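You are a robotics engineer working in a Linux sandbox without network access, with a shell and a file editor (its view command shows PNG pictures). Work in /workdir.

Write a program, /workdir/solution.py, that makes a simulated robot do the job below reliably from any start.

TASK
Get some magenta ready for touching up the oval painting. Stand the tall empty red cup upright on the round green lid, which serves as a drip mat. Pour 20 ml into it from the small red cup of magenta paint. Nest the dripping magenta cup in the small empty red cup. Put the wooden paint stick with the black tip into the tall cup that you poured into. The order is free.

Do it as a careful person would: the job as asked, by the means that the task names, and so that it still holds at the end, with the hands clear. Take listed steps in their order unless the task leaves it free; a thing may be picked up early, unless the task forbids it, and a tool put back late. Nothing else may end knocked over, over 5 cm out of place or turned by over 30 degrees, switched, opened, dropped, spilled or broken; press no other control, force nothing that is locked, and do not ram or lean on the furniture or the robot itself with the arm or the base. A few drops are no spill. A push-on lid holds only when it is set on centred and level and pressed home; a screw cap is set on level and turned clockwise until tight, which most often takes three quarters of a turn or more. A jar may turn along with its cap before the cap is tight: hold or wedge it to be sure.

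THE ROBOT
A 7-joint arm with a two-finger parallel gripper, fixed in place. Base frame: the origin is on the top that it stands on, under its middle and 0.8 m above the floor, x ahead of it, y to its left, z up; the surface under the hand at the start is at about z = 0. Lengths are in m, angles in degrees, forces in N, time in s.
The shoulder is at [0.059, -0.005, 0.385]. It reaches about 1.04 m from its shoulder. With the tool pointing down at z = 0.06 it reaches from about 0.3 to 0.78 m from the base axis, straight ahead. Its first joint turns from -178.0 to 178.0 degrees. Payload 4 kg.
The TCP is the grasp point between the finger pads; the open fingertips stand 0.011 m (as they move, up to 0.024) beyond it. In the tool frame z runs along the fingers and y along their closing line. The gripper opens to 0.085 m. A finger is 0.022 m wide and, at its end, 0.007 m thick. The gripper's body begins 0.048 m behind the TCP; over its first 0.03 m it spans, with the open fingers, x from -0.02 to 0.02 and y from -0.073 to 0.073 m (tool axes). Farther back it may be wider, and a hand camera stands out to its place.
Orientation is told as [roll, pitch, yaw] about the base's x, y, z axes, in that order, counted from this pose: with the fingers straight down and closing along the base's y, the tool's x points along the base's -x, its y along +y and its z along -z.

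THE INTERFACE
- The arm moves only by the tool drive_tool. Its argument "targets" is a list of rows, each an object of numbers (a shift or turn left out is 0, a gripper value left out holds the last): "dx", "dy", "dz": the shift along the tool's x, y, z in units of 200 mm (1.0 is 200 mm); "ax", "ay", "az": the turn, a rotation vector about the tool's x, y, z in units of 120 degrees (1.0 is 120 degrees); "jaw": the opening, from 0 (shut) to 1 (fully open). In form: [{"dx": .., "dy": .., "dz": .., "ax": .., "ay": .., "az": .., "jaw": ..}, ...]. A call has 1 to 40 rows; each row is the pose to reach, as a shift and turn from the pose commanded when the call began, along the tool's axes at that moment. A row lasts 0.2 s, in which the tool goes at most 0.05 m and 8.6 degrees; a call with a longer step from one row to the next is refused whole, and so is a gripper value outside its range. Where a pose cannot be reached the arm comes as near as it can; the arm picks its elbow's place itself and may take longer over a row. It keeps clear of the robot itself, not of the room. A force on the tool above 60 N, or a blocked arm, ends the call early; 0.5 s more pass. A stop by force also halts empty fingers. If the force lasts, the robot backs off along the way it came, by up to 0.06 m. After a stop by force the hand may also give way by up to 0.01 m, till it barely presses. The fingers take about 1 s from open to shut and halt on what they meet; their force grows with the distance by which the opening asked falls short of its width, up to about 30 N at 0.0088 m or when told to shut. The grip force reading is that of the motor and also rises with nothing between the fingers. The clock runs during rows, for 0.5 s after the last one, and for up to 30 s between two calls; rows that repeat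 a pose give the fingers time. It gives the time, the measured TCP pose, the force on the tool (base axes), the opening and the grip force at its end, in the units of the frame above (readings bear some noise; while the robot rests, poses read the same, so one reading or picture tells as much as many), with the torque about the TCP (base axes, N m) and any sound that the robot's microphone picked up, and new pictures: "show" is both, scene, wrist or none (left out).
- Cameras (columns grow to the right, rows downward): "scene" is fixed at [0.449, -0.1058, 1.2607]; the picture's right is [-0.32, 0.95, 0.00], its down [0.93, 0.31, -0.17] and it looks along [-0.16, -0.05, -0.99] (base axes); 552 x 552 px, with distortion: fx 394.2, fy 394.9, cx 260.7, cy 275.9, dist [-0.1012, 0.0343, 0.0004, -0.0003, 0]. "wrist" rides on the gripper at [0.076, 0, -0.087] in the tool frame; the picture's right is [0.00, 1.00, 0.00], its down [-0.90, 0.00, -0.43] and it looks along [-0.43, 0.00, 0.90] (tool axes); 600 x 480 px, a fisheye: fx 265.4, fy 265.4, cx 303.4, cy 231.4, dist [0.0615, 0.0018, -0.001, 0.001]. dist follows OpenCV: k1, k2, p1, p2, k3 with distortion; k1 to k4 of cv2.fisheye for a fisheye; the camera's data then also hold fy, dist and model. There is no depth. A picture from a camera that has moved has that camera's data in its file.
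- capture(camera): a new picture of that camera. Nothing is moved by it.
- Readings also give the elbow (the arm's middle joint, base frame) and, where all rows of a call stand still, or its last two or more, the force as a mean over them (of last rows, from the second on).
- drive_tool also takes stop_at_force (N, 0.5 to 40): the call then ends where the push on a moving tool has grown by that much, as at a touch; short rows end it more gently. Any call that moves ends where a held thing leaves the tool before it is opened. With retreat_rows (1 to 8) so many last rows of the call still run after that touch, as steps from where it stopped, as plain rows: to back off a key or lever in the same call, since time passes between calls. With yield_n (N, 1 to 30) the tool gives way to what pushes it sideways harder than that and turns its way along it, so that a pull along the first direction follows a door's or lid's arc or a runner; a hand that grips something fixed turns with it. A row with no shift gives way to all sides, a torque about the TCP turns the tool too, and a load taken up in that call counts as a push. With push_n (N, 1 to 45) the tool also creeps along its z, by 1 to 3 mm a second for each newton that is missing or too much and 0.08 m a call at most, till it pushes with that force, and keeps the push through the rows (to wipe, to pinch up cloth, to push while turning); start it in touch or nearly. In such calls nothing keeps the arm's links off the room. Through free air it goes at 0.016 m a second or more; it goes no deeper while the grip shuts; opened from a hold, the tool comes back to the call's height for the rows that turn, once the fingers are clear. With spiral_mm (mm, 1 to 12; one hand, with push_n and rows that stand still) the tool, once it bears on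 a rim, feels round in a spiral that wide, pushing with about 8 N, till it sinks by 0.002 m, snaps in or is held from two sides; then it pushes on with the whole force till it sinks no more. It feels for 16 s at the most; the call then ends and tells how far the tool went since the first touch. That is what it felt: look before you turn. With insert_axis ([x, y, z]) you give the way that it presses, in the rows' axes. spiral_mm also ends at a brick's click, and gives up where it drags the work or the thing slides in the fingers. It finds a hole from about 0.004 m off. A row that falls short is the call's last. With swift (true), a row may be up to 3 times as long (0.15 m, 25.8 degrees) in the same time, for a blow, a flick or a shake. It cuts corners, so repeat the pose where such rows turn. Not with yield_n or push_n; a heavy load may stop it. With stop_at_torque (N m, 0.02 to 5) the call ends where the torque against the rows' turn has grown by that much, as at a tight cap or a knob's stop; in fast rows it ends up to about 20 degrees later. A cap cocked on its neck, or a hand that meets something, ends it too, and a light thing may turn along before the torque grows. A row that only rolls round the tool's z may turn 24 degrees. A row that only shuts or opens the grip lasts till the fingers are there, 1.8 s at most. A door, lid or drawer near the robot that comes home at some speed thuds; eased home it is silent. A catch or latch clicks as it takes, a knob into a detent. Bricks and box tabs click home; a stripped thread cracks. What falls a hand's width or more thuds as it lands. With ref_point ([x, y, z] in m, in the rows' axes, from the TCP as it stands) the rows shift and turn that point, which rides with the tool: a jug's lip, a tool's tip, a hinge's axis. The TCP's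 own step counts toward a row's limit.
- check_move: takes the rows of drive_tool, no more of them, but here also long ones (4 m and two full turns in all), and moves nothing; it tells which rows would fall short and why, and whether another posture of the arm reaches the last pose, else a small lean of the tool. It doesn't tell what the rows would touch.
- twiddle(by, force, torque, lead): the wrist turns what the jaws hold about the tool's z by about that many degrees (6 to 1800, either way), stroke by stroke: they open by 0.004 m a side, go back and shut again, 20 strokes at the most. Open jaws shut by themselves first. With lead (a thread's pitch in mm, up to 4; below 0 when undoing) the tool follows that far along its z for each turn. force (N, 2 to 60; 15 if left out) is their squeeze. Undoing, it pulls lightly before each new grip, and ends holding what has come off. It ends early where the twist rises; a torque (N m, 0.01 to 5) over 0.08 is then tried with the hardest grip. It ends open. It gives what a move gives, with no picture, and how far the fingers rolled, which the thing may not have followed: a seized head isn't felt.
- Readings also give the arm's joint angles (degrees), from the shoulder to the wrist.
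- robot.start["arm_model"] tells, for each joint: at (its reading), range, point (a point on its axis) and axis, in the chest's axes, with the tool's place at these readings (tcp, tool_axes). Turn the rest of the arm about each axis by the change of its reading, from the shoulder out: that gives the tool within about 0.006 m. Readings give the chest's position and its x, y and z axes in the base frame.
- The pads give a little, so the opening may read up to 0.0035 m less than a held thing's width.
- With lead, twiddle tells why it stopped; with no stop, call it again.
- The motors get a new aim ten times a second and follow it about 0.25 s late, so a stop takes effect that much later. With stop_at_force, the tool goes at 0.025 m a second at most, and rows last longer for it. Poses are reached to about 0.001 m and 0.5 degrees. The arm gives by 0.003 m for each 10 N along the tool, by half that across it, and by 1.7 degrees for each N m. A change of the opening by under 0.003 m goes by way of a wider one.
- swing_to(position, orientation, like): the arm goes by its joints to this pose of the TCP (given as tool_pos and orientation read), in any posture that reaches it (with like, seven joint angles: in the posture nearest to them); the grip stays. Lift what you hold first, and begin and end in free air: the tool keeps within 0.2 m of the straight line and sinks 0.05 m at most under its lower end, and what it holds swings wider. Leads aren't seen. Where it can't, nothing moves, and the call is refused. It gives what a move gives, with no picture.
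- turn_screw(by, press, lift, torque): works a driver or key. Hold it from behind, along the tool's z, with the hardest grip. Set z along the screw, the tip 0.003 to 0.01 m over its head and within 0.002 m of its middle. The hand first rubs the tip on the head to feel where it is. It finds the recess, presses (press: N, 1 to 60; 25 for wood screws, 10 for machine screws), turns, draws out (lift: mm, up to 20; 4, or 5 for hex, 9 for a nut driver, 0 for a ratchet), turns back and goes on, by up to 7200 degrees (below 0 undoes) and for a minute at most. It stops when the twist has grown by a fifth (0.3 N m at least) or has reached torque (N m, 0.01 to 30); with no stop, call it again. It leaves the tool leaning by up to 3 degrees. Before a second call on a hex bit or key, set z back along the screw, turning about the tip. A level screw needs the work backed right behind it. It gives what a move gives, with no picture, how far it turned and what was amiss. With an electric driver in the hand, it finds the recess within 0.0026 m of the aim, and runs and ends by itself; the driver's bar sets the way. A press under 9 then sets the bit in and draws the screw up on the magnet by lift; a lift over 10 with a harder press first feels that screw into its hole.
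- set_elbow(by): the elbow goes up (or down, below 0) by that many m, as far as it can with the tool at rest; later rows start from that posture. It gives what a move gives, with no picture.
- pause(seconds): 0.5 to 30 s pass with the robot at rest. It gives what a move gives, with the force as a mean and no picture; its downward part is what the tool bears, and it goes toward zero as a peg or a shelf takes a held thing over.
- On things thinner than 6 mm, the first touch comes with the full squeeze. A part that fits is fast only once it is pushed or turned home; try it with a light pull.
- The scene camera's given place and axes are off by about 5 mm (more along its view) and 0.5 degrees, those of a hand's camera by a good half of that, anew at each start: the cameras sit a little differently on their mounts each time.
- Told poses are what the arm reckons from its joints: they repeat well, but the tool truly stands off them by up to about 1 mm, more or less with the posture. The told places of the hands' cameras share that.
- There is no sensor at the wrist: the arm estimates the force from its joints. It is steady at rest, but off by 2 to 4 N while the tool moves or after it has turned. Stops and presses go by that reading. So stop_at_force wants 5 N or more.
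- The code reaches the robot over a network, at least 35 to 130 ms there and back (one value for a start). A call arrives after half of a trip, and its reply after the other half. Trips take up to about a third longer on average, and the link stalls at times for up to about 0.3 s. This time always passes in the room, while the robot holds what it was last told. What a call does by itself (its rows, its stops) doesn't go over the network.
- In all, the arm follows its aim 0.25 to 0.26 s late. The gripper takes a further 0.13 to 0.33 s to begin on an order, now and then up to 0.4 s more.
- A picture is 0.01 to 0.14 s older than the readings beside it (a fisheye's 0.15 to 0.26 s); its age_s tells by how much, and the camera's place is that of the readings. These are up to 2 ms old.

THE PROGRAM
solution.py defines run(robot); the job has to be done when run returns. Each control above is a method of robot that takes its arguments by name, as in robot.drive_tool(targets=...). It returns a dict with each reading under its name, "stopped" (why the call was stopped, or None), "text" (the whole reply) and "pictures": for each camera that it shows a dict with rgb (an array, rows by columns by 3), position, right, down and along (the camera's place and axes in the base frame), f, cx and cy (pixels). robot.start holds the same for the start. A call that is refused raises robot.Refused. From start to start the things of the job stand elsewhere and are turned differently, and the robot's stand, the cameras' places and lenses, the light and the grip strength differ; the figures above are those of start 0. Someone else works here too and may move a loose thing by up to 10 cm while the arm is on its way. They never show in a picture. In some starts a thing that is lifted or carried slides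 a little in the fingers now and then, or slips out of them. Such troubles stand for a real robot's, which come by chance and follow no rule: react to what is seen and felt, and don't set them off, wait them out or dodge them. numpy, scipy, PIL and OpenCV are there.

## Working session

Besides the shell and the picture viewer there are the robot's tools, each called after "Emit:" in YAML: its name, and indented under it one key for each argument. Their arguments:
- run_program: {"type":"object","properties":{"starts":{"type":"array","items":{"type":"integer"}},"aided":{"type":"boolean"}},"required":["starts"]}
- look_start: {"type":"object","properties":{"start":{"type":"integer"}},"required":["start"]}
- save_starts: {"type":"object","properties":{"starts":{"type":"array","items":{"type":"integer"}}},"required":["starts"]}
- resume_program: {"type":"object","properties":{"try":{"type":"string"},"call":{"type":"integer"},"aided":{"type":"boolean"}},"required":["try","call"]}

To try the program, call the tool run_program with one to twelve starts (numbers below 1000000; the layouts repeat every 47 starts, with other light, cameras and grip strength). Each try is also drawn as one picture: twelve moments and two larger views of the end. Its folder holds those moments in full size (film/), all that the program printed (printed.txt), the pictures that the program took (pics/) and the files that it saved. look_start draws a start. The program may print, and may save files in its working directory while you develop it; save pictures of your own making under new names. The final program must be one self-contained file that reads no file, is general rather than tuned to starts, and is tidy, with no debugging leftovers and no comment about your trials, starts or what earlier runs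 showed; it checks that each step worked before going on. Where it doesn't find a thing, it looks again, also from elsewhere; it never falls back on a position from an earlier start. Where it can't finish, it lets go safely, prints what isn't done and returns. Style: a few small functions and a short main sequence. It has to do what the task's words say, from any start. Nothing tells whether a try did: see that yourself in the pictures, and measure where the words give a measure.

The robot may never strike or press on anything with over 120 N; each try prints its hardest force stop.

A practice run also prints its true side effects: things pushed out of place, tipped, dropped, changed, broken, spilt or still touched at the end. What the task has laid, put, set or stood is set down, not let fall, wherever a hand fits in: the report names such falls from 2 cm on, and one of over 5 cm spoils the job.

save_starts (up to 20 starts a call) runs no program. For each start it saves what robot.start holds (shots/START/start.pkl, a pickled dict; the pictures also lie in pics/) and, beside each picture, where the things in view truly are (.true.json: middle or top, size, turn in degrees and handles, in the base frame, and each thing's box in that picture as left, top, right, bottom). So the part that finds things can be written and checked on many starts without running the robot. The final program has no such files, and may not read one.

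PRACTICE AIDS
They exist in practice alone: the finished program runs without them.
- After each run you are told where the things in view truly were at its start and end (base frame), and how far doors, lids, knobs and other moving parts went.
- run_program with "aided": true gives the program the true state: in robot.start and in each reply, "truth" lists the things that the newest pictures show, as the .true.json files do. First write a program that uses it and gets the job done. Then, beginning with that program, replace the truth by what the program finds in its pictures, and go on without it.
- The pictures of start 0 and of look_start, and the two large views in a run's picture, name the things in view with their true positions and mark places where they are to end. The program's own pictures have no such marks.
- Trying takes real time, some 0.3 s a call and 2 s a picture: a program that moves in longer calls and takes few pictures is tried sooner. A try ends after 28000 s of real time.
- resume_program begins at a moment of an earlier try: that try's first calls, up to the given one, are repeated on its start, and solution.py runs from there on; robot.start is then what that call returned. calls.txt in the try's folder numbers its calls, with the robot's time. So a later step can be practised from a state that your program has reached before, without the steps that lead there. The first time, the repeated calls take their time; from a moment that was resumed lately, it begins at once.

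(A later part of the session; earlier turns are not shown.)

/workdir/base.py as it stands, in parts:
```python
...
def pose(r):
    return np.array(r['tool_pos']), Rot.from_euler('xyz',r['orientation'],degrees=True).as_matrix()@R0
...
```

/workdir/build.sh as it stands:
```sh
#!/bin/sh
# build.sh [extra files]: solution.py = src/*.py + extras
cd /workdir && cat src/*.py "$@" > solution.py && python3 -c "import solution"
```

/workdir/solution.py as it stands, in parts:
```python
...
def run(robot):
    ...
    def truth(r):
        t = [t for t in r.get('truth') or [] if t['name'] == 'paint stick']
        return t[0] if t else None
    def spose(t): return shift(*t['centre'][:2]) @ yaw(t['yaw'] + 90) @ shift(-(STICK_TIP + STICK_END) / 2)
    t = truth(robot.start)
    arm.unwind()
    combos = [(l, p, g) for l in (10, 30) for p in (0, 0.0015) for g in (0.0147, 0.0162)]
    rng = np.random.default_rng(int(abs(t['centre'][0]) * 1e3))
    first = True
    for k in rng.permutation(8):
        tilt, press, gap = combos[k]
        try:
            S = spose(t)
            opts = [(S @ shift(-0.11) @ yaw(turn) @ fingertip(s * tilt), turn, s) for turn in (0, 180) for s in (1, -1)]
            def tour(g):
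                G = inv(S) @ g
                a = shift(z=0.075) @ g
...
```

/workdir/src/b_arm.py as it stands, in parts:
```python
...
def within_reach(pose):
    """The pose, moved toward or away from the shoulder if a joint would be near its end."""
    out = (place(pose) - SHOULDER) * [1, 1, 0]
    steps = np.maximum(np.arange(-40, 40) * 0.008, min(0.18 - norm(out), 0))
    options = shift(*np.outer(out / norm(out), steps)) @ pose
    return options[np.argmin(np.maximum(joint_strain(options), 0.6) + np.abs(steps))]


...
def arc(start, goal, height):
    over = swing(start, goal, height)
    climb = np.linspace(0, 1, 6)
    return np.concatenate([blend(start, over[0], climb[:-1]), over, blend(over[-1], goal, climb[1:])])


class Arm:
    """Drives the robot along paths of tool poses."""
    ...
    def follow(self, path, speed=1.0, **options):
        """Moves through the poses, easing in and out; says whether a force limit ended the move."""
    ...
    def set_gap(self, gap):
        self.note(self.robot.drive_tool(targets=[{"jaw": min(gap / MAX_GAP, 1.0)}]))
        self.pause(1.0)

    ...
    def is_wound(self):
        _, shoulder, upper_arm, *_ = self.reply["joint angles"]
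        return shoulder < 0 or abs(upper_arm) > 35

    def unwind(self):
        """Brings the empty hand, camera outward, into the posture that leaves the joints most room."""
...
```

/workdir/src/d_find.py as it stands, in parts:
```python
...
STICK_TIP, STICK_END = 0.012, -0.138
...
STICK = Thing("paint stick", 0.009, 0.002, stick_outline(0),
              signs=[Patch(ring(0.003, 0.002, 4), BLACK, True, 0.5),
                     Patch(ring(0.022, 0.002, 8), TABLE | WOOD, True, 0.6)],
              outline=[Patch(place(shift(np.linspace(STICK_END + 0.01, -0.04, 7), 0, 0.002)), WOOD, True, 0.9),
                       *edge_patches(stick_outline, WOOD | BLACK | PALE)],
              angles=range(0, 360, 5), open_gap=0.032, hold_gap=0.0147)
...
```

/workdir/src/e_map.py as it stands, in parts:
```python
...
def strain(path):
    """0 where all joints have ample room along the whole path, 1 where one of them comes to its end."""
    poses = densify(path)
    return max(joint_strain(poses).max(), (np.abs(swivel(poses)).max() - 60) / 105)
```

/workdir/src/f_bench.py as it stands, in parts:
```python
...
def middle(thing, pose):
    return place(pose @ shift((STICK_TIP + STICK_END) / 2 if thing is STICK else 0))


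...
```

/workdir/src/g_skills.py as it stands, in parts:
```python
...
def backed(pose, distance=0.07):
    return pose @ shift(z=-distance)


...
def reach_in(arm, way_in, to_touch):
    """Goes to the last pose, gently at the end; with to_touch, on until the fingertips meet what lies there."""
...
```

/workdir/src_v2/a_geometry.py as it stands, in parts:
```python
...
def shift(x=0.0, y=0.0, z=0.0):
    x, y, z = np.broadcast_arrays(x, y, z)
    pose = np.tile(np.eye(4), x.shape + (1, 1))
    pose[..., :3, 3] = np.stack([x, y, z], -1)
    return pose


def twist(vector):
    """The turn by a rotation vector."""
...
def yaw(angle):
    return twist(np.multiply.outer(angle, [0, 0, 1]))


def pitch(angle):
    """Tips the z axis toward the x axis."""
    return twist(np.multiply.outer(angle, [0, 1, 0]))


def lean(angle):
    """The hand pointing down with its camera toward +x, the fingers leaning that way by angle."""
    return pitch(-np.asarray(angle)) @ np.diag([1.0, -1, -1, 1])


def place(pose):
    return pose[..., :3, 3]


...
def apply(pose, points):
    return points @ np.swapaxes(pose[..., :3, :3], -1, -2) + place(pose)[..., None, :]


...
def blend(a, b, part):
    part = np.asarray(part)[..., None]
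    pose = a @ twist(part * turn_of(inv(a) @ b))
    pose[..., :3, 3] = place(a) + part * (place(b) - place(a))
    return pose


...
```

Emit:
run_program:
  starts: [38,83,32,9,385,103,61,60,8]
  aided: true

```text
start 38: the program ran to its end; ended at 327 s after 155 calls; force stops 0; side effects: none; picture: runs/043_start38/film.png
truly, at the start (base frame, m): mixing cup middle [0.977, -0.306, 0.043], turned 34.0 degrees; tub lid middle [0.25, -0.218, 0.005], turned -12.0 degrees; cup of magenta paint middle [0.547, -0.136, 0.024], turned 37.0 degrees; spare paint cup middle [0.441, -0.143, 0.024], turned 45.0 degrees; paint stick middle [0.342, -0.372, 0.001], turned 23.0 degrees; cup of black paint middle [0.552, -0.29, 0.043], turned -45.0 degrees; oval painting middle [0.347, 0.039, 0.063], turned -60.0 degrees; cup of purple paint middle [0.619, -0.201, 0.024], turned -114.0 degrees
truly, at the end (base frame, m): mixing cup middle [0.977, -0.306, 0.043], turned 34.0 degrees; tub lid middle [0.25, -0.218, 0.005], turned -12.0 degrees; cup of magenta paint middle [0.547, -0.136, 0.024], turned 37.0 degrees; spare paint cup middle [0.441, -0.143, 0.024], turned 45.0 degrees; paint stick middle [0.382, -0.493, 0.001], turned -56.0 degrees; cup of black paint middle [0.552, -0.29, 0.043], turned -45.0 degrees; kitchen scale tare button middle [0.692, -0.474, 0.019], slid to -0.0 (shut 0.0, open 0.002); kitchen scale middle [0.714, -0.374, 0.009], turned -45.0 degrees; cup of purple paint middle [0.619, -0.201, 0.024], turned -114.0 degrees
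truly, parts that move: kitchen scale tare button slides from 0 (shut) to 2 (open) mm: -0 at the start, -0 to -0 on the way, -0 at the end; dial turns from 0 (shut) to 355 (open) degrees: 0 at the start, 0 to 0 on the way, 0 at the end

start 83: the program ran to its end; ended at 83 s after 35 calls; force stops 0; side effects: none; picture: runs/043_start83/film.png
truly, at the start (base frame, m): mixing cup middle [-0.003, -0.445, 0.043], turned -55.0 degrees; tub lid middle [0.689, -0.041, 0.005], turned 114.0 degrees; cup of magenta paint middle [0.507, -0.163, 0.024], turned 134.0 degrees; spare paint cup middle [0.379, -0.209, 0.024], turned -96.0 degrees; paint stick middle [0.419, -0.014, 0.001], turned -18.0 degrees; cup of purple paint middle [0.32, -0.295, 0.024], turned 111.0 degrees; cup of yellow paint middle [0.325, -0.385, 0.024], turned 110.0 degrees; cup of black paint middle [0.305, -0.185, 0.043], turned 180.0 degrees; yoghurt pot middle [0.583, -0.473, 0.03], turned -37.0 degrees; oval painting middle [0.682, -0.273, 0.063], turned 165.0 degrees; sponge middle [0.31, -0.524, 0.016]
truly, at the end (base frame, m): mixing cup middle [-0.003, -0.445, 0.043], turned -55.0 degrees; tub lid middle [0.689, -0.041, 0.005], turned 114.0 degrees; cup of magenta paint middle [0.507, -0.163, 0.024], turned 134.0 degrees; spare paint cup middle [0.379, -0.209, 0.024], turned -96.0 degrees; paint stick middle [0.324, 0.008, 0.009], turned -39.0 degrees; cup of black paint middle [0.305, -0.185, 0.043], turned 180.0 degrees
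truly, parts that move: kitchen scale tare button slides from 0 (shut) to 2 (open) mm: -0 at the start, -0 to -0 on the way, -0 at the end; small spray bottle trigger turns from 0 (shut) to 20 (open) degrees: -0 at the start, -0 to -0 on the way, -0 at the end

start 32: the program ran to its end; ended at 128 s after 59 calls; force stops 0; side effects: stick black on the floor; picture: runs/043_start32/film.png
truly, at the start (base frame, m): mixing cup middle [0.146, -0.536, 0.043], turned -161.0 degrees; tub lid middle [0.762, 0.012, 0.005], turned -2.0 degrees; cup of magenta paint middle [0.419, -0.329, 0.024], turned 118.0 degrees; spare paint cup middle [0.264, -0.096, 0.024], turned -2.0 degrees; paint stick middle [0.492, 0.106, 0.001], turned 116.0 degrees; cup of black paint middle [0.305, -0.185, 0.043], turned 180.0 degrees; oval painting middle [0.682, -0.273, 0.063], turned 165.0 degrees; cup of purple paint middle [0.32, -0.295, 0.024], turned 111.0 degrees
truly, at the end (base frame, m): mixing cup middle [0.146, -0.536, 0.043], turned -161.0 degrees; tub lid middle [0.762, 0.012, 0.005], turned -2.0 degrees; cup of magenta paint middle [0.419, -0.329, 0.024], turned 118.0 degrees; spare paint cup middle [0.264, -0.096, 0.024], turned -2.0 degrees; paint stick middle [0.892, 0.506, -0.799], turned -129.0 degrees

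start 9: the program ran to its end; ended at 173 s after 78 calls; force stops 0; side effects: stick black is still touched; picture: runs/043_start9/film.png
truly, at the start (base frame, m): mixing cup middle [0.12, -0.488, 0.043], turned -16.0 degrees; tub lid middle [0.734, 0.009, 0.005], turned -146.0 degrees; cup of magenta paint middle [0.446, -0.406, 0.024], turned -32.0 degrees; spare paint cup middle [0.444, -0.225, 0.024], turned 49.0 degrees; paint stick middle [0.563, -0.004, 0.001], turned 142.0 degrees; oval painting middle [0.682, -0.273, 0.063], turned 165.0 degrees; cup of black paint middle [0.305, -0.185, 0.043], turned 180.0 degrees; cup of purple paint middle [0.32, -0.295, 0.024], turned 111.0 degrees; cup of yellow paint middle [0.325, -0.385, 0.024], turned 110.0 degrees; yoghurt pot middle [0.583, -0.473, 0.03], turned -37.0 degrees
truly, at the end (base frame, m): mixing cup middle [0.12, -0.488, 0.043], turned -16.0 degrees; tub lid middle [0.734, 0.009, 0.005], turned -146.0 degrees; cup of magenta paint middle [0.446, -0.406, 0.024], turned -32.0 degrees; spare paint cup middle [0.444, -0.225, 0.024], turned 49.0 degrees; paint stick middle [0.644, 0.09, 0.152], turned -32.0 degrees; yoghurt pot middle [0.672, -0.208, 0.03], turned 80.0 degrees; oval painting middle [0.682, -0.273, 0.063], turned 165.0 degrees; yoghurt pot middle [0.593, -0.29, 0.03], turned -40.0 degrees; yoghurt pot middle [0.784, -0.306, 0.03], turned -160.0 degrees

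start 385: the program ran to its end; ended at 432 s after 189 calls; force stops 0; side effects: none; picture: runs/043_start385/film.png
truly, at the start (base frame, m): mixing cup middle [0.12, -0.488, 0.043], turned -16.0 degrees; tub lid middle [0.734, 0.009, 0.005], turned -146.0 degrees; cup of magenta paint middle [0.446, -0.406, 0.024], turned -32.0 degrees; spare paint cup middle [0.444, -0.225, 0.024], turned 49.0 degrees; paint stick middle [0.563, -0.004, 0.001], turned 142.0 degrees; cup of yellow paint middle [0.325, -0.385, 0.024], turned 110.0 degrees; cup of purple paint middle [0.32, -0.295, 0.024], turned 111.0 degrees; cup of black paint middle [0.305, -0.185, 0.043], turned -180.0 degrees; yoghurt pot middle [0.583, -0.472, 0.03], turned -37.0 degrees; sponge middle [0.311, -0.524, 0.016]; oval painting middle [0.682, -0.272, 0.063], turned 165.0 degrees; stick pot middle [0.31, -0.65, 0.049], turned 180.0 degrees
truly, at the end (base frame, m): mixing cup middle [0.12, -0.488, 0.043], turned -16.0 degrees; tub lid middle [0.734, 0.009, 0.005], turned -146.0 degrees; cup of magenta paint middle [0.446, -0.406, 0.024], turned -32.0 degrees; spare paint cup middle [0.444, -0.225, 0.024], turned 49.0 degrees; paint stick middle [0.567, -0.003, 0.001], turned 143.0 degrees; yoghurt pot middle [0.673, -0.207, 0.03], turned 80.0 degrees; oval painting middle [0.682, -0.272, 0.063], turned 165.0 degrees; cup of black paint middle [0.305, -0.185, 0.043], turned -180.0 degrees; yoghurt pot middle [0.784, -0.306, 0.03], turned -160.0 degrees; cup of purple paint middle [0.32, -0.295, 0.024], turned 111.0 degrees

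start 103: the program ran to its end; ended at 263 s after 120 calls; force stops 0; side effects: stick black is still touched; picture: runs/043_start103/film.png
truly, at the start (base frame, m): mixing cup middle [0.12, -0.488, 0.043], turned -16.0 degrees; tub lid middle [0.734, 0.009, 0.005], turned -146.0 degrees; cup of magenta paint middle [0.446, -0.406, 0.024], turned -32.0 degrees; spare paint cup middle [0.444, -0.225, 0.024], turned 49.0 degrees; paint stick middle [0.563, -0.004, 0.001], turned 142.0 degrees; medium pump middle [-0.01, -0.6, 0.196], slid to -0.0 (shut 0.0, open 0.013); small spray bottle middle [-0.05, -0.33, 0.112], turned -90.0 degrees; kitchen roll middle [0.15, -0.685, 0.115], turned 180.0 degrees; medium jug middle [-0.01, -0.62, 0.082], turned 180.0 degrees; kitchen scale middle [0.13, -0.24, 0.009], turned 180.0 degrees; sponge middle [0.31, -0.524, 0.016]; cup of yellow paint middle [0.325, -0.385, 0.024], turned 110.0 degrees
truly, at the end (base frame, m): mixing cup middle [0.12, -0.488, 0.043], turned -16.0 degrees; tub lid middle [0.734, 0.009, 0.005], turned -146.0 degrees; cup of magenta paint middle [0.446, -0.406, 0.024], turned -32.0 degrees; spare paint cup middle [0.444, -0.225, 0.024], turned 49.0 degrees; paint stick middle [0.587, 0.131, 0.147], turned -34.0 degrees; yoghurt pot middle [0.672, -0.208, 0.03], turned 80.0 degrees; oval painting middle [0.682, -0.273, 0.063], turned 165.0 degrees
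truly, parts that move: medium pump slides from 0 (shut) to 13 (open) mm: -0 at the start, -0 to -0 on the way, -0 at the end

start 61: the program ran to its end; ended at 420 s after 189 calls; force stops 0; side effects: none; picture: runs/043_start61/film.png
truly, at the start (base frame, m): mixing cup middle [0.852, -0.233, 0.043], turned 26.0 degrees; tub lid middle [0.108, -0.244, 0.005], turned 31.0 degrees; cup of magenta paint middle [0.496, -0.152, 0.024], turned 155.0 degrees; spare paint cup middle [0.474, -0.363, 0.024], turned 169.0 degrees; paint stick middle [0.409, -0.464, 0.001], turned 149.0 degrees; cup of black paint middle [0.552, -0.29, 0.043], turned -45.0 degrees; cup of purple paint middle [0.619, -0.202, 0.024], turned -114.0 degrees; cup of yellow paint middle [0.679, -0.134, 0.024], turned -115.0 degrees; kitchen scale middle [0.714, -0.375, 0.009], turned -45.0 degrees
truly, at the end (base frame, m): mixing cup middle [0.852, -0.233, 0.043], turned 26.0 degrees; tub lid middle [0.108, -0.244, 0.005], turned 31.0 degrees; cup of magenta paint middle [0.496, -0.152, 0.024], turned 155.0 degrees; spare paint cup middle [0.514, -0.408, 0.024], turned 168.0 degrees; paint stick middle [0.407, -0.463, 0.001], turned 149.0 degrees; cup of black paint middle [0.552, -0.29, 0.043], turned -45.0 degrees; kitchen scale tare button middle [0.692, -0.474, 0.019], slid to -0.0 (shut 0.0, open 0.002); kitchen scale middle [0.714, -0.375, 0.009], turned -45.0 degrees; cup of purple paint middle [0.619, -0.202, 0.024], turned -114.0 degrees; dial middle [0.792, -0.537, 0.048], turned to 0.0 degrees (shut 0.0, open 355.0); cup of yellow paint middle [0.679, -0.134, 0.024], turned -115.0 degrees; kitchen timer middle [0.792, -0.537, 0.017], turned -35.0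 degrees; yoghurt pot middle [0.422, -0.012, 0.03], turned 95.0 degrees; yoghurt pot middle [0.308, -0.014, 0.03], turned -145.0 degrees
truly, parts that move: kitchen scale tare button slides from 0 (shut) to 2 (open) mm: -0 at the start, -0 to -0 on the way, -0 at the end; dial turns from 0 (shut) to 355 (open) degrees: 0 at the start, 0 to 0 on the way, 0 at the end

start 60: the program ran to its end; ended at 241 s after 103 calls; force stops 0; side effects: none; picture: runs/043_start60/film.png
truly, at the start (base frame, m): mixing cup middle [0.022, -0.495, 0.043], turned -150.0 degrees; tub lid middle [0.732, 0.076, 0.005], turned 68.0 degrees; cup of magenta paint middle [0.474, -0.273, 0.024], turned -19.0 degrees; spare paint cup middle [0.454, -0.374, 0.024], turned -82.0 degrees; paint stick middle [0.432, -0.096, 0.001], turned 88.0 degrees; cup of black paint middle [0.305, -0.185, 0.043], turned 180.0 degrees; cup of purple paint middle [0.32, -0.295, 0.024], turned 111.0 degrees; cup of yellow paint middle [0.325, -0.385, 0.024], turned 110.0 degrees; oval painting middle [0.682, -0.273, 0.063], turned 165.0 degrees
truly, at the end (base frame, m): mixing cup middle [0.022, -0.495, 0.043], turned -150.0 degrees; tub lid middle [0.732, 0.076, 0.005], turned 68.0 degrees; cup of magenta paint middle [0.474, -0.273, 0.024], turned -19.0 degrees; spare paint cup middle [0.454, -0.374, 0.024], turned -82.0 degrees; paint stick middle [0.508, -0.028, 0.001], turned 113.0 degrees; cup of black paint middle [0.305, -0.185, 0.043], turned 180.0 degrees; cup of purple paint middle [0.32, -0.295, 0.024], turned 111.0 degrees; yoghurt pot middle [0.672, -0.208, 0.03], turned 80.0 degrees; oval painting middle [0.682, -0.273, 0.063], turned 165.0 degrees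; cup of yellow paint middle [0.325, -0.385, 0.024], turned 110.0 degrees; kitchen scale middle [0.13, -0.24, 0.009], turned 180.0 degrees
truly, parts that move: kitchen scale tare button slides from 0 (shut) to 2 (open) mm: -0 at the start, -0 to -0 on the way, -0 at the end

start 8: the program ran to its end; ended at 52 s after 22 calls; force stops 0; side effects: none; picture: runs/043_start8/film.png
truly, at the start (base frame, m): mixing cup middle [0.875, -0.219, 0.043], turned 25.0 degrees; tub lid middle [0.219, -0.301, 0.005], turned 21.0 degrees; cup of magenta paint middle [0.547, -0.054, 0.024], turned 126.0 degrees; spare paint cup middle [0.351, -0.203, 0.024], turned -169.0 degrees; paint stick middle [0.455, -0.445, 0.001], turned 45.0 degrees; oval painting middle [0.347, 0.039, 0.063], turned -60.0 degrees; yoghurt pot middle [0.558, 0.11, 0.03], turned 98.0 degrees
truly, at the end (base frame, m): mixing cup middle [0.875, -0.219, 0.043], turned 25.0 degrees; tub lid middle [0.219, -0.301, 0.005], turned 21.0 degrees; cup of magenta paint middle [0.547, -0.054, 0.024], turned 126.0 degrees; spare paint cup middle [0.351, -0.203, 0.024], turned -169.0 degrees; paint stick middle [0.457, -0.447, 0.001], turned 80.0 degrees; cup of black paint middle [0.552, -0.29, 0.043], turned -45.0 degrees; kitchen scale tare button middle [0.692, -0.474, 0.019], slid to -0.0 (shut 0.0, open 0.002); kitchen scale middle [0.714, -0.375, 0.009], turned -45.0 degrees; cup of purple paint middle [0.619, -0.202, 0.024], turned -114.0 degrees; dial middle [0.792, -0.537, 0.048], turned to 0.0 degrees (shut 0.0, open 355.0); small spray bottle trigger middle [0.883, -0.46, 0.18], turned to -0.0 degrees (shut 0.0, open 20.0); kitchen timer middle [0.792, -0.537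, 0.017], turned -35.0 degrees
truly, parts that move: kitchen scale tare button slides from 0 (shut) to 2 (open) mm: -0 at the start, -0 to -0 on the way, -0 at the end; dial turns from 0 (shut) to 355 (open) degrees: 0 at the start, 0 to 0 on the way, 0 at the end; small spray bottle trigger turns from 0 (shut) to 20 (open) degrees: -0 at the start, -0 to -0 on the way, -0 at the end
```

```bash
cd /workdir; for d in runs/043_*; do sed "s/^/$(echo $d | sed 's/.*start//') /" $d/log.txt; done | sed 's/[][(),]//g; s/lean //; s/press //; s/gap //' | cut -c1-150
```

```text
103 10 0.0015 0.0162 180 -1 | g 0.0182 4.3 | t 33 18.2/5 18.2/4 18.2/4 17.9/4 0 -1 -3 4 17.9/4 17.9/4 17.6/4 17.6/3 2 -1 -5 6
103 30 0.0015 0.0162 180 -1 | g 0.0182 4.1 | t 33 18.2/5 18.2/4 18.2/4 18.2/4 0 1 1 0 18.2/5 18.2/4 18.2/4 18.2/4 1 1 0 0
103 30 0.0015 0.0147 180 -1 | g 0.0182 8.5 | t 9 17.9/8 17.9/8 LOST
103 10 0 0.0162 0 -1 | g 0.0182 4.3 | t 5 18.2/4 LOST
103 30 0 0.0147 0 1 | g 0.0182 11.3 | t 33 18.2/12 18.2/12 18.2/12 18.2/12 1 -1 1 180 18.2/12 18.2/12 18.2/11 18.2/11 0 0 1 180
103 10 trouble the arm fell short of its aim
32 10 trouble the arm fell short of its aim
32 10 trouble the arm fell short of its aim
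32 30 0.0015 0.0147 180 -1 | g 0.0144 0.2 | t 32 14.4/0 14.4/0 14.4/0 14.4/0 400 403 -873 0 14.4/0 14.4/0 14.4/0 14.4/0 401 403 -873 0
32 30 trouble the arm fell short of its aim
32 30 trouble the arm fell short of its aim
38 10 0 0.0162 180 -1 | g 0.0179 5.2 | t 33 17.9/5 17.9/5 17.9/5 17.9/4 -1 1 1 1 17.9/5 17.9/6 17.9/4 17.9/4 -1 1 -3 5
38 30 0 0.0147 180 -1 | g 0.0184 16.3 | t 10 18.4/16 18.4/15 LOST
38 30 0 0.0162 180 -1 | g 0.0184 5.6 | t 33 18.4/6 17.6/5 17.6/4 17.6/4 1 0 -2 5 17.6/4 17.3/3 17.3/3 17.3/3 2 0 -5 7
38 10 0.0015 0.0147 180 -1 | g 0.0179 15.2 | t 23 17.9/14 17.9/15 17.9/14 17.9/15 -1 -1 1 1 17.9/15 17.3/13 LOST
38 30 0.0015 0.0162 0 1 | g 0.0184 10.4 | t 9 18.4/10 LOST
38 10 0 0.0147 0 1 | g 0.0179 14.9 | t 2 LOST
38 30 0.0015 0.0147 0 1 | g 0.0184 15.5 | t 6 18.4/16 LOST
38 10 0.0015 0.0162 0 1 | g 0.0179 8.0 | t 33 17.9/9 17.9/8 17.9/8 17.9/8 1 -1 -1 177 17.9/7 17.9/8 17.9/8 17.9/7 1 0 -1 177
385 10 0.0015 0.0162 180 -1 | g 0.0185 4.7 | t 34 18.5/5 18.5/5 17.9/5 17.9/5 0 0 0 1 17.9/4 17.9/5 17.9/4 17.9/4 -1 0 0 1
385 30 0.0015 0.0162 180 -1 | g 0.0185 7.7 | t 34 18.5/7 18.5/8 18.5/8 18.5/7 0 0 1 0 18.5/8 17.9/7 17.5/4 17.5/4 -1 0 0 2
385 30 0.0015 0.0147 180 -1 | g 0.0185 12.3 | t 33 18.5/12 18.5/12 18.5/12 18.5/12 1 0 1 0 18.5/12 18.5/12 18.5/12 18.5/11 0 0 1 0
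385 10 0 0.0162 180 -1 | g 0.0179 7.3 | t 33 17.9/6 17.9/6 17.9/6 17.9/6 0 -1 1 0 17.9/7 17.9/7 17.9/7 17.9/6 0 0 1 0
385 30 0 0.0147 180 -1 | g 0.0185 11.8 | t 33 18.5/12 18.5/12 18.5/13 18.5/12 0 0 1 0 18.5/12 18.5/12 18.5/12 17.9/12 1 -1 1 1
385 10 0.0015 0.0147 180 -1 | g 0.0179 12.0 | t 33 17.9/12 17.9/12 17.9/12 17.9/12 0 0 2 1 17.9/12 17.9/11 17.9/12 17.9/11 1 -1 1 0
385 30 0 0.0162 180 -1 | g 0.0185 5.1 | t 33 18.5/5 18.5/5 18.5/5 18.5/5 1 0 1 0 18.5/5 18.5/5 18.5/5 17.9/5 1 -1 0 0
385 10 0 0.0147 180 -1 | g 0.0179 12.2 | t 34 17.9/12 17.9/12 17.9/12 17.9/11 0 -1 0 0 17.9/11 17.9/12 17.9/12 17.9/12 0 0 0 0
60 10 trouble the arm fell short of its aim
60 30 trouble the arm fell short of its aim
60 30 trouble the arm fell short of its aim
60 10 trouble the arm fell short of its aim
60 30 trouble the arm fell short of its aim
60 10 trouble the arm fell short of its aim
60 10 trouble the arm fell short of its aim
60 30 trouble the arm fell short of its aim
61 10 0 0.0147 0 1 | g 0.0184 8.0 | t 32 18.4/8 18.0/7 18.0/8 18.0/8 0 0 0 2 18.0/7 18.0/7 18.0/7 18.0/7 0 0 0 2
61 30 0.0015 0.0162 0 1 | g 0.0184 5.9 | t 32 18.4/6 18.4/5 18.4/5 18.4/6 1 0 1 0 18.4/6 18.4/5 18.4/6 18.4/6 0 0 1 0
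61 10 0.0015 0.0162 0 1 | g 0.0184 4.8 | t 33 18.4/4 18.4/4 18.4/5 18.4/5 -1 -1 1 1 18.4/4 18.4/5 18.4/4 18.4/5 -1 0 1 1
61 30 0 0.0147 0 1 | g 0.0184 7.4 | t 33 18.4/7 18.4/8 18.4/8 18.4/7 -1 0 1 0 18.4/7 18.4/8 18.4/7 18.4/7 -1 0 1 1
61 30 0.0015 0.0147 0 1 | g 0.0184 6.4 | t 33 18.4/6 18.4/6 18.4/7 18.4/6 -1 0 1 0 18.4/7 18.4/6 18.4/6 18.4/6 -1 0 1 0
61 30 0 0.0162 0 1 | g 0.0184 2.8 | t 33 18.4/3 18.4/3 18.4/3 18.4/3 0 0 1 0 18.4/3 18.4/4 18.4/3 18.4/3 0 1 1 0
61 10 0.0015 0.0147 0 1 | g 0.018 7.4 | t 32 18.0/8 18.0/8 18.0/8 18.0/8 1 0 1 0 18.0/8 18.0/7 18.0/8 18.0/8 1 0 1 1
61 10 0 0.0162 0 1 | g 0.0184 3.5 | t 33 18.4/4 18.4/3 18.4/3 18.4/4 0 0 1 1 18.4/4 18.4/4 18.4/4 18.4/3 0 0 1 1
8 10 0 0.0147 180 -1 | g 0.018 15.4 | t 16 18.0/15 18.0/15 18.0/15 LOST
8 10 trouble the arm fell short of its aim
83 30 0 0.0147 0 1 | g 0.0184 13.7 | t 12 18.4/13 18.4/13 16.4/9 LOST
83 30 0 0.0162 0 1 | g 0.0184 8.3 | t 14 18.4/9 18.0/8 18.0/9 LOST
9 10 0.0015 0.0162 180 -1 | g 0.018 6.9 | t 34 18.0/7 18.0/8 18.0/7 18.0/8 0 -1 -1 2 18.0/7 18.0/8 18.0/7 18.0/7 0 -1 -1 2
9 30 0.0015 0.0162 180 -1 | g 0.0184 7.8 | t 33 18.4/8 18.4/9 18.4/8 18.4/8 0 0 0 1 18.4/8 18.4/8 18.4/8 18.4/8 0 0 1 0
9 30 0.0015 0.0147 180 -1 | g 0.0184 14.5 | t 11 18.4/15 18.4/15 LOST
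9 10 trouble the arm fell short of its aim
```

```bash
cd /workdir
cat > p_h.py <<'EOF'

# ---- probe: rock the stick deeper
def run(robot):
    arm = Arm(robot)
    out = open('log.txt', 'w')
    def truth(r):
        t = [t for t in r.get('truth') or [] if t['name'] == 'paint stick']
        return t[0] if t else None
    def spose(t): return shift(*t['centre'][:2]) @ yaw(t['yaw'] + 90) @ shift(-(STICK_TIP + STICK_END) / 2)
    t = truth(robot.start)
    arm.unwind()
    plans = {'A': [(45, .002)], 'B': [(32, .002), (-3, .002), (32, .002)], 'C': [(32, .002), (-10, .002)]}
    first = True
    for name, gap in [('A', .0155), ('B', .0155), ('C', .0155), ('A', .0147), ('B', .0147)]:
        try:
            S = spose(t)
            def at(turn, tilt, h):
                s = 1 if turn == 0 else -1
                return S @ shift(-0.1 + 0.011, 0, h + 0.011 * abs(np.sin(np.radians(tilt)))) @ yaw(turn) @ lean(s * tilt) @ shift(z=-0.0235)
            def tour(g):
                G = inv(S) @ g
                a = shift(z=0.06) @ g
                return [a, shift(z=0.04) @ S @ yaw(25) @ pitch(35) @ G, shift(0, 0.03, 0.05) @ S @ yaw(-25) @ pitch(50) @ G, a]
            last = plans[name][-1][0]
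            turn = min((0, 180), key=lambda u: strain(np.array([backed(at(u, 10, 0)), at(u, 10, 0), at(u, 45, 0), *tour(at(u, last, 0))])))
            goal = at(turn, 10, 0)
            arm.set_gap(0.032)
            if first: arm.follow(arc(arm.pose, backed(goal), 0.3))
            else: arm.follow([backed(goal, 0.06)], 0.8)
            first = False
            reach_in(arm, [backed(goal, 0.045), goal], True)
            arm.set_gap(gap)
            dz = arm.pose[2, 3] - goal[2, 3]
            hist = ['%.1f/%.0f' % (arm.gap * 1e3, arm.reply['gripper_force'])]
            t0 = arm.reply['t']
            def state():
                a = truth(robot.capture(camera='wrist'))
                if not a: return '?'
                tl = min(a['tilt'], 180 - a['tilt']); c = np.array(a['centre'])
                best = None
                for sg in (1, -1):
                    P = inv(arm.pose) @ shift(*c) @ yaw(a['yaw'] + 90) @ pitch(sg * tl)
                    d = P[:3, 0]; p = place(P) - d * place(P)[0] / d[0]
                    r = (abs(p[2] - 0.018), 'depth %.1f phi %.0f' % (23.5 - 1e3 * p[2], np.degrees(np.arctan2(d[2], abs(d[0])))))
                    best = min(best, r) if best else r
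                return '[%s g %.1f/%.0f]' % (best[1], arm.gap * 1e3, arm.reply['gripper_force'])
            try:
                now = 10
                for tilt, h in plans[name]:
                    arm.follow([at(turn, a, h + dz) for a in np.linspace(now, tilt, 8)[1:]], 0.3)
                    now = tilt; hist.append(state())
                low = arm.pose
                for n in range(2):
                    for j, p in enumerate(tour(low)):
                        arm.follow([p], 0.25 if (n, j) == (0, 0) else 0.55)
                    hist.append('T' + state())
                arm.follow([shift(z=0.006) @ low], 0.3)
            except Lost: hist.append('LOST')
            print(name, gap, turn, 't %.0f' % (arm.reply['t'] - t0), *hist, file=out, flush=True)
            arm.set_gap(0.032)
            arm.follow([backed(arm.pose, 0.05)], 0.5)
            if hist[-1] == 'LOST':
                first = True
                arm.follow([within_reach(shift(z=0.3 - arm.pose[2, 3]) @ arm.pose)])
                t = truth(robot.capture(camera='wrist')) or truth(robot.capture(camera='scene'))
                if not t or t['centre'][2] > 0.003: return
            else: t = truth(robot.capture(camera='wrist')) or t
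        except Trouble as e:
            print(name, 'trouble', e, *hist, file=out, flush=True)
            return
EOF
sed -i 's/^    first = True$/    first = True; hist = []/' p_h.py; ./build.sh p_h.py
```

```text
(no output)
```

Emit:
run_program:
  starts: [38,83,9,103,8,61]
  aided: true

```text
start 38: the program ran to its end; ended at 67 s after 26 calls; force stops 0; side effects: none; picture: runs/044_start38/film.png
truly, at the start (base frame, m): mixing cup middle [0.977, -0.306, 0.043], turned 34.0 degrees; tub lid middle [0.25, -0.218, 0.005], turned -12.0 degrees; cup of magenta paint middle [0.547, -0.136, 0.024], turned 37.0 degrees; spare paint cup middle [0.441, -0.143, 0.024], turned 45.0 degrees; paint stick middle [0.342, -0.372, 0.001], turned 23.0 degrees; cup of black paint middle [0.552, -0.29, 0.043], turned -45.0 degrees; oval painting middle [0.347, 0.039, 0.063], turned -60.0 degrees; cup of purple paint middle [0.619, -0.201, 0.024], turned -114.0 degrees
truly, at the end (base frame, m): mixing cup middle [0.977, -0.306, 0.043], turned 34.0 degrees; tub lid middle [0.25, -0.218, 0.005], turned -12.0 degrees; cup of magenta paint middle [0.547, -0.136, 0.024], turned 37.0 degrees; spare paint cup middle [0.441, -0.143, 0.024], turned 45.0 degrees; paint stick middle [0.322, -0.377, 0.001], turned -145.0 degrees; cup of black paint middle [0.552, -0.29, 0.043], turned -45.0 degrees; kitchen scale tare button middle [0.692, -0.474, 0.019], slid to -0.0 (shut 0.0, open 0.002); cup of purple paint middle [0.619, -0.201, 0.024], turned -114.0 degrees; kitchen scale middle [0.714, -0.374, 0.009], turned -45.0 degrees; yoghurt pot middle [0.308, -0.014, 0.03], turned -145.0 degrees; yoghurt pot middle [0.422, -0.011, 0.03], turned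 95.0 degrees; cup of yellow paint middle [0.679, -0.134, 0.024], turned -115.0 degrees; dial middle [0.792, -0.537, 0.048], turned to 0.0 degrees (shut 0.0, open 355.0)
truly, parts that move: kitchen scale tare button slides from 0 (shut) to 2 (open) mm: -0 at the start, -0 to -0 on the way, -0 at the end; dial turns from 0 (shut) to 355 (open) degrees: 0 at the start, 0 to 0 on the way, 0 at the end

start 83: the program ran to its end; ended at 206 s after 99 calls; force stops 0; side effects: none; picture: runs/044_start83/film.png
truly, at the start (base frame, m): mixing cup middle [-0.003, -0.445, 0.043], turned -55.0 degrees; tub lid middle [0.689, -0.041, 0.005], turned 114.0 degrees; cup of magenta paint middle [0.507, -0.163, 0.024], turned 134.0 degrees; spare paint cup middle [0.379, -0.209, 0.024], turned -96.0 degrees; paint stick middle [0.419, -0.014, 0.001], turned -18.0 degrees; cup of purple paint middle [0.32, -0.295, 0.024], turned 111.0 degrees; cup of yellow paint middle [0.325, -0.385, 0.024], turned 110.0 degrees; cup of black paint middle [0.305, -0.185, 0.043], turned 180.0 degrees; yoghurt pot middle [0.583, -0.473, 0.03], turned -37.0 degrees; oval painting middle [0.682, -0.273, 0.063], turned 165.0 degrees; sponge middle [0.31, -0.524, 0.016]
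truly, at the end (base frame, m): mixing cup middle [-0.003, -0.445, 0.043], turned -55.0 degrees; tub lid middle [0.689, -0.041, 0.005], turned 114.0 degrees; cup of magenta paint middle [0.507, -0.163, 0.024], turned 134.0 degrees; spare paint cup middle [0.379, -0.209, 0.024], turned -96.0 degrees; paint stick middle [0.418, -0.008, 0.001], turned -15.0 degrees; cup of black paint middle [0.305, -0.185, 0.043], turned 180.0 degrees; cup of purple paint middle [0.32, -0.295, 0.024], turned 111.0 degrees; yoghurt pot middle [0.672, -0.208, 0.03], turned 80.0 degrees; oval painting middle [0.682, -0.273, 0.063], turned 165.0 degrees
truly, parts that move: kitchen scale tare button slides from 0 (shut) to 2 (open) mm: -0 at the start, -0 to -0 on the way, -0 at the end

start 9: the program ran to its end; ended at 177 s after 90 calls; force stops 0; side effects: none; picture: runs/044_start9/film.png
truly, at the start (base frame, m): mixing cup middle [0.12, -0.488, 0.043], turned -16.0 degrees; tub lid middle [0.734, 0.009, 0.005], turned -146.0 degrees; cup of magenta paint middle [0.446, -0.406, 0.024], turned -32.0 degrees; spare paint cup middle [0.444, -0.225, 0.024], turned 49.0 degrees; paint stick middle [0.563, -0.004, 0.001], turned 142.0 degrees; oval painting middle [0.682, -0.273, 0.063], turned 165.0 degrees; cup of black paint middle [0.305, -0.185, 0.043], turned 180.0 degrees; cup of purple paint middle [0.32, -0.295, 0.024], turned 111.0 degrees; cup of yellow paint middle [0.325, -0.385, 0.024], turned 110.0 degrees; yoghurt pot middle [0.583, -0.473, 0.03], turned -37.0 degrees
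truly, at the end (base frame, m): mixing cup middle [0.12, -0.488, 0.043], turned -16.0 degrees; tub lid middle [0.734, 0.009, 0.005], turned -146.0 degrees; cup of magenta paint middle [0.446, -0.406, 0.024], turned -32.0 degrees; spare paint cup middle [0.444, -0.225, 0.024], turned 49.0 degrees; paint stick middle [0.559, -0.009, 0.001], turned 146.0 degrees; yoghurt pot middle [0.672, -0.208, 0.03], turned 80.0 degrees; oval painting middle [0.682, -0.273, 0.063], turned 165.0 degrees; cup of black paint middle [0.305, -0.185, 0.043], turned 180.0 degrees

start 103: the program ran to its end; ended at 180 s after 89 calls; force stops 0; side effects: none; picture: runs/044_start103/film.png
truly, at the start (base frame, m): mixing cup middle [0.12, -0.488, 0.043], turned -16.0 degrees; tub lid middle [0.734, 0.009, 0.005], turned -146.0 degrees; cup of magenta paint middle [0.446, -0.406, 0.024], turned -32.0 degrees; spare paint cup middle [0.444, -0.225, 0.024], turned 49.0 degrees; paint stick middle [0.563, -0.004, 0.001], turned 142.0 degrees; medium pump middle [-0.01, -0.6, 0.196], slid to -0.0 (shut 0.0, open 0.013); small spray bottle middle [-0.05, -0.33, 0.112], turned -90.0 degrees; kitchen roll middle [0.15, -0.685, 0.115], turned 180.0 degrees; medium jug middle [-0.01, -0.62, 0.082], turned 180.0 degrees; kitchen scale middle [0.13, -0.24, 0.009], turned 180.0 degrees; sponge middle [0.31, -0.524, 0.016]; cup of yellow paint middle [0.325, -0.385, 0.024], turned 110.0 degrees
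truly, at the end (base frame, m): mixing cup middle [0.12, -0.488, 0.043], turned -16.0 degrees; tub lid middle [0.734, 0.009, 0.005], turned -146.0 degrees; cup of magenta paint middle [0.446, -0.406, 0.024], turned -32.0 degrees; spare paint cup middle [0.444, -0.225, 0.024], turned 49.0 degrees; paint stick middle [0.555, -0.007, 0.001], turned 144.0 degrees; yoghurt pot middle [0.672, -0.208, 0.03], turned 80.0 degrees; oval painting middle [0.682, -0.273, 0.063], turned 165.0 degrees; cup of black paint middle [0.305, -0.185, 0.043], turned 180.0 degrees
truly, parts that move: medium pump slides from 0 (shut) to 13 (open) mm: -0 at the start, -0 to -0 on the way, -0 at the end

start 8: the program ran to its end; ended at 32 s after 11 calls; force stops 0; side effects: stick black is still touched; picture: runs/044_start8/film.png
truly, at the start (base frame, m): mixing cup middle [0.875, -0.219, 0.043], turned 25.0 degrees; tub lid middle [0.219, -0.301, 0.005], turned 21.0 degrees; cup of magenta paint middle [0.547, -0.054, 0.024], turned 126.0 degrees; spare paint cup middle [0.351, -0.203, 0.024], turned -169.0 degrees; paint stick middle [0.455, -0.445, 0.001], turned 45.0 degrees; oval painting middle [0.347, 0.039, 0.063], turned -60.0 degrees; yoghurt pot middle [0.558, 0.11, 0.03], turned 98.0 degrees
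truly, at the end (base frame, m): mixing cup middle [0.875, -0.219, 0.043], turned 25.0 degrees; tub lid middle [0.219, -0.301, 0.005], turned 21.0 degrees; cup of magenta paint middle [0.547, -0.054, 0.024], turned 126.0 degrees; spare paint cup middle [0.351, -0.203, 0.024], turned -169.0 degrees; paint stick middle [0.452, -0.446, 0.003], turned 46.0 degrees; cup of black paint middle [0.552, -0.29, 0.043], turned -45.0 degrees; kitchen scale tare button middle [0.692, -0.474, 0.019], slid to -0.0 (shut 0.0, open 0.002); kitchen scale middle [0.714, -0.375, 0.009], turned -45.0 degrees; cup of purple paint middle [0.619, -0.202, 0.024], turned -114.0 degrees; kitchen timer middle [0.792, -0.537, 0.017], turned -35.0 degrees; dial middle [0.792, -0.537, 0.048], turned to 0.0 degrees (shut 0.0, open 355.0); cup of yellow paint middle [0.679, -0.134, 0.024], turned -115.0 degrees; small spray bottle trigger middle [0.883, -0.46, 0.18], turned to -0.0 degrees (shut 0.0, open 20.0); small spray bottle middle [0.905, -0.438, 0.112], turned 45.0 degrees
truly, parts that move: kitchen scale tare button slides from 0 (shut) to 2 (open) mm: -0 at the start, -0 to -0 on the way, -0 at the end; small spray bottle trigger turns from 0 (shut) to 20 (open) degrees: -0 at the start, -0 to -0 on the way, -0 at the end; dial turns from 0 (shut) to 355 (open) degrees: 0 at the start, 0 to 0 on the way, 0 at the end

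start 61: the program ran to its end; ended at 200 s after 99 calls; force stops 0; side effects: none; picture: runs/044_start61/film.png
truly, at the start (base frame, m): mixing cup middle [0.852, -0.233, 0.043], turned 26.0 degrees; tub lid middle [0.108, -0.244, 0.005], turned 31.0 degrees; cup of magenta paint middle [0.496, -0.152, 0.024], turned 155.0 degrees; spare paint cup middle [0.474, -0.363, 0.024], turned 169.0 degrees; paint stick middle [0.409, -0.464, 0.001], turned 149.0 degrees; cup of black paint middle [0.552, -0.29, 0.043], turned -45.0 degrees; cup of purple paint middle [0.619, -0.202, 0.024], turned -114.0 degrees; cup of yellow paint middle [0.679, -0.134, 0.024], turned -115.0 degrees; kitchen scale middle [0.714, -0.375, 0.009], turned -45.0 degrees
truly, at the end (base frame, m): mixing cup middle [0.852, -0.233, 0.043], turned 26.0 degrees; tub lid middle [0.108, -0.244, 0.005], turned 31.0 degrees; cup of magenta paint middle [0.496, -0.152, 0.024], turned 155.0 degrees; spare paint cup middle [0.475, -0.363, 0.024], turned 169.0 degrees; paint stick middle [0.403, -0.468, 0.001], turned 151.0 degrees; cup of black paint middle [0.552, -0.29, 0.043], turned -45.0 degrees; kitchen scale tare button middle [0.692, -0.474, 0.019], slid to -0.0 (shut 0.0, open 0.002); cup of purple paint middle [0.619, -0.202, 0.024], turned -114.0 degrees; kitchen scale middle [0.714, -0.375, 0.009], turned -45.0 degrees
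truly, parts that move: kitchen scale tare button slides from 0 (shut) to 2 (open) mm: -0 at the start, -0 to -0 on the way, -0 at the end; dial turns from 0 (shut) to 355 (open) degrees: 0 at the start, 0 to 0 on the way, 0 at the end
```

```bash
cd /workdir; for d in runs/044_*; do sed "s/^/$(echo $d | sed 's/.*start//') /" $d/log.txt; done | sed 's/depth //g; s/phi //g' | cut -c1-190
```

```text
103 A 0.0155 180 t 34 17.9/7 [-12.1 46 g 17.9/6] T[-11.3 45 g 17.9/6] T[-12.7 46 g 17.9/6]
103 B 0.0155 180 t 8 17.9/6 [-6.9 33 g 18.2/6] LOST
103 C 0.0155 180 t 8 18.2/7 [-7.2 32 g 18.2/7] LOST
103 A 0.0147 180 t 5 17.9/8 LOST
103 B 0.0147 180 t 8 18.2/9 [-6.9 33 g 18.2/8] LOST
38 A 0.0155 0 t 34 17.9/9 [-10.9 46 g 17.9/8] T[-12.5 47 g 17.9/7] T[-11.9 46 g 17.6/7] LOST
38 A trouble the arm fell short of its aim 17.9/9 [-10.9 46 g 17.9/8] T[-12.5 47 g 17.9/7] T[-11.9 46 g 17.6/7] LOST
61 A 0.0155 0 t 33 18.0/6 [-8.7 45 g 18.4/6] T[-8.6 47 g 18.4/6] T[-8.6 47 g 18.4/6]
61 B 0.0155 0 t 7 18.0/6 [-5.3 34 g 18.4/5] LOST
61 C 0.0155 0 t 7 18.4/6 [-5.3 33 g 18.4/6] LOST
61 A 0.0147 0 t 33 18.0/7 [-8.6 47 g 18.0/6] T[-9.4 47 g 18.0/6] T[-8.8 47 g 17.7/6]
61 B 0.0147 0 t 7 18.4/6 [-5.4 33 g 18.4/6] LOST
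8 A trouble the arm fell short of its aim 18.0/9
83 A 0.0155 0 t 34 18.0/8 [-8.6 46 g 18.0/8] T[-8.9 45 g 18.0/9] T[-8.5 46 g 18.0/9]
83 B 0.0155 0 t 8 18.0/9 [-4.7 34 g 18.0/9] LOST
83 C 0.0155 0 t 8 18.4/10 [-2.6 35 g 18.4/9] LOST
83 A 0.0147 0 t 34 18.0/13 [-6.8 47 g 18.4/14] T[-8.5 47 g 18.0/13] T[-7.3 47 g 18.0/13]
83 B 0.0147 0 t 8 18.4/13 [-3.3 34 g 18.4/12] LOST
9 A 0.0155 180 t 34 18.0/8 [-8.8 46 g 18.0/9] T[-10.0 46 g 18.0/9] T[-8.5 46 g 18.0/8]
9 B 0.0155 180 t 7 18.0/9 [-5.6 33 g 18.0/9] LOST
9 C 0.0155 180 t 7 18.4/12 [-4.1 34 g 18.0/11] LOST
9 A 0.0147 180 t 7 18.0/14 [-8.3 47 g 18.4/14] LOST
9 B 0.0147 180 t 8 18.0/13 [-4.7 34 g 18.0/14] LOST
```

```bash
cd /workdir
cat > p_h.py <<'EOF'

# ---- probe: stand the stick on its tip and slide the fingers down it
def run(robot):
    arm = Arm(robot)
    out = open('log.txt', 'w')
    def truth(r):
        t = [t for t in r.get('truth') or [] if t['name'] == 'paint stick']
        return t[0] if t else None
    def spose(t): return shift(*t['centre'][:2]) @ yaw(t['yaw'] + 90) @ shift(-(STICK_TIP + STICK_END) / 2)
    t = truth(robot.start)
    arm.unwind()
    hist = []; home = None
    for tail, gap, t0 in [(0.012, .0155, 40), (0.028, .0155, 40), (0.012, .0162, 30), (0.02, .0155, 30), (0.012, .0155, 20)]:
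        try:
            S = spose(t)
            if home is None: home = middle(STICK, S) * [1, 1, 0]
            x = STICK_END + tail
            def grip(turn, tilt):
                s = 1 if turn == 0 else -1
                return yaw(turn) @ lean(s * tilt) @ shift(0.011 * s, 0, -0.0235)
            def stood(turn, tilt, slid):
                return shift(*home) @ shift(*-place(S)) @ S @ shift(z=STICK_TIP - x - slid) @ grip(turn, tilt)
            def raising(turn):
                return [shift(z=0.02) @ S @ shift(x) @ grip(turn, t0), shift(z=0.015) @ stood(turn, t0 - 90, 0)]
            turn = min((0, 180), key=lambda u: strain(np.array([S @ shift(x) @ grip(u, t0), *raising(u), stood(u, 20, 0.03)])))
            goal = S @ shift(x) @ grip(turn, t0)
            arm.set_gap(0.032)
            arm.follow(arc(arm.pose, backed(goal), 0.2 if hist else 0.3))
            reach_in(arm, [backed(goal, 0.045), goal], True)
            arm.set_gap(gap)
            hist = ['%.1f/%.0f' % (arm.gap * 1e3, arm.reply['gripper_force'])]
            T0 = arm.reply['t']
            def state():
                a = truth(robot.capture(camera='wrist'))
                if not a: return '?'
                c = apply(inv(arm.pose), np.array([a['centre']]))[0] * 1e3
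                return '[%.0f %.0f %.0f t%d g%.1f/%.0f f%.0f]' % (*c, a['tilt'], arm.gap * 1e3, arm.reply['gripper_force'], arm.reply['wrist_force'][2])
            try:
                a, b = raising(turn)
                arm.follow([a], 0.25)
                arm.follow([shift(z=0.03) @ blend(a, b, 0.5), b], 0.55); hist.append(state())
                arm.follow([stood(turn, t0 - 90, 0.002)], 0.1); hist.append(state())
                arm.follow([stood(turn, a, d) for a, d in zip(np.linspace(t0 - 90, 20, 9), np.linspace(0.002, 0.007, 9))][1:], 0.6); hist.append(state())
                arm.follow([stood(turn, 20, 0.026)], 0.12); hist.append(state())
                low = arm.pose
                for n in range(2):
                    a = shift(z=0.03) @ low
                    for p in (a, shift(*place(a)) @ yaw(25) @ twist([20, 0, 0]) @ shift(*-place(a)) @ a, shift(*place(a) + [0, .05, .02]) @ yaw(-25) @ twist([0, 20, 0]) @ shift(*-place(a)) @ a, a):
                        arm.follow([p], 0.55)
                    hist.append('T' + state())
                F = shift(*home) @ shift(*-place(S)) @ S
                arm.follow([shift(z=0.003) @ F @ shift(0.05) @ pitch(-25) @ inv(F) @ low], 0.5)
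            except Lost: hist.append('LOST')
            print(tail, gap, t0, turn, 't %.0f' % (arm.reply['t'] - T0), *hist, file=out, flush=True)
            arm.set_gap(0.04)
            arm.follow([backed(arm.pose, 0.05)], 0.5)
            arm.follow([within_reach(shift(z=0.28 - arm.pose[2, 3]) @ arm.pose)])
            t = truth(robot.capture(camera='wrist')) or truth(robot.capture(camera='scene'))
            if not t or t['centre'][2] > 0.003: return
            if arm.is_wound(): arm.unwind()
        except Trouble as e:
            print('trouble', e, *hist, file=out, flush=True)
            return
EOF
./build.sh p_h.py
```

```text
(no output)
```

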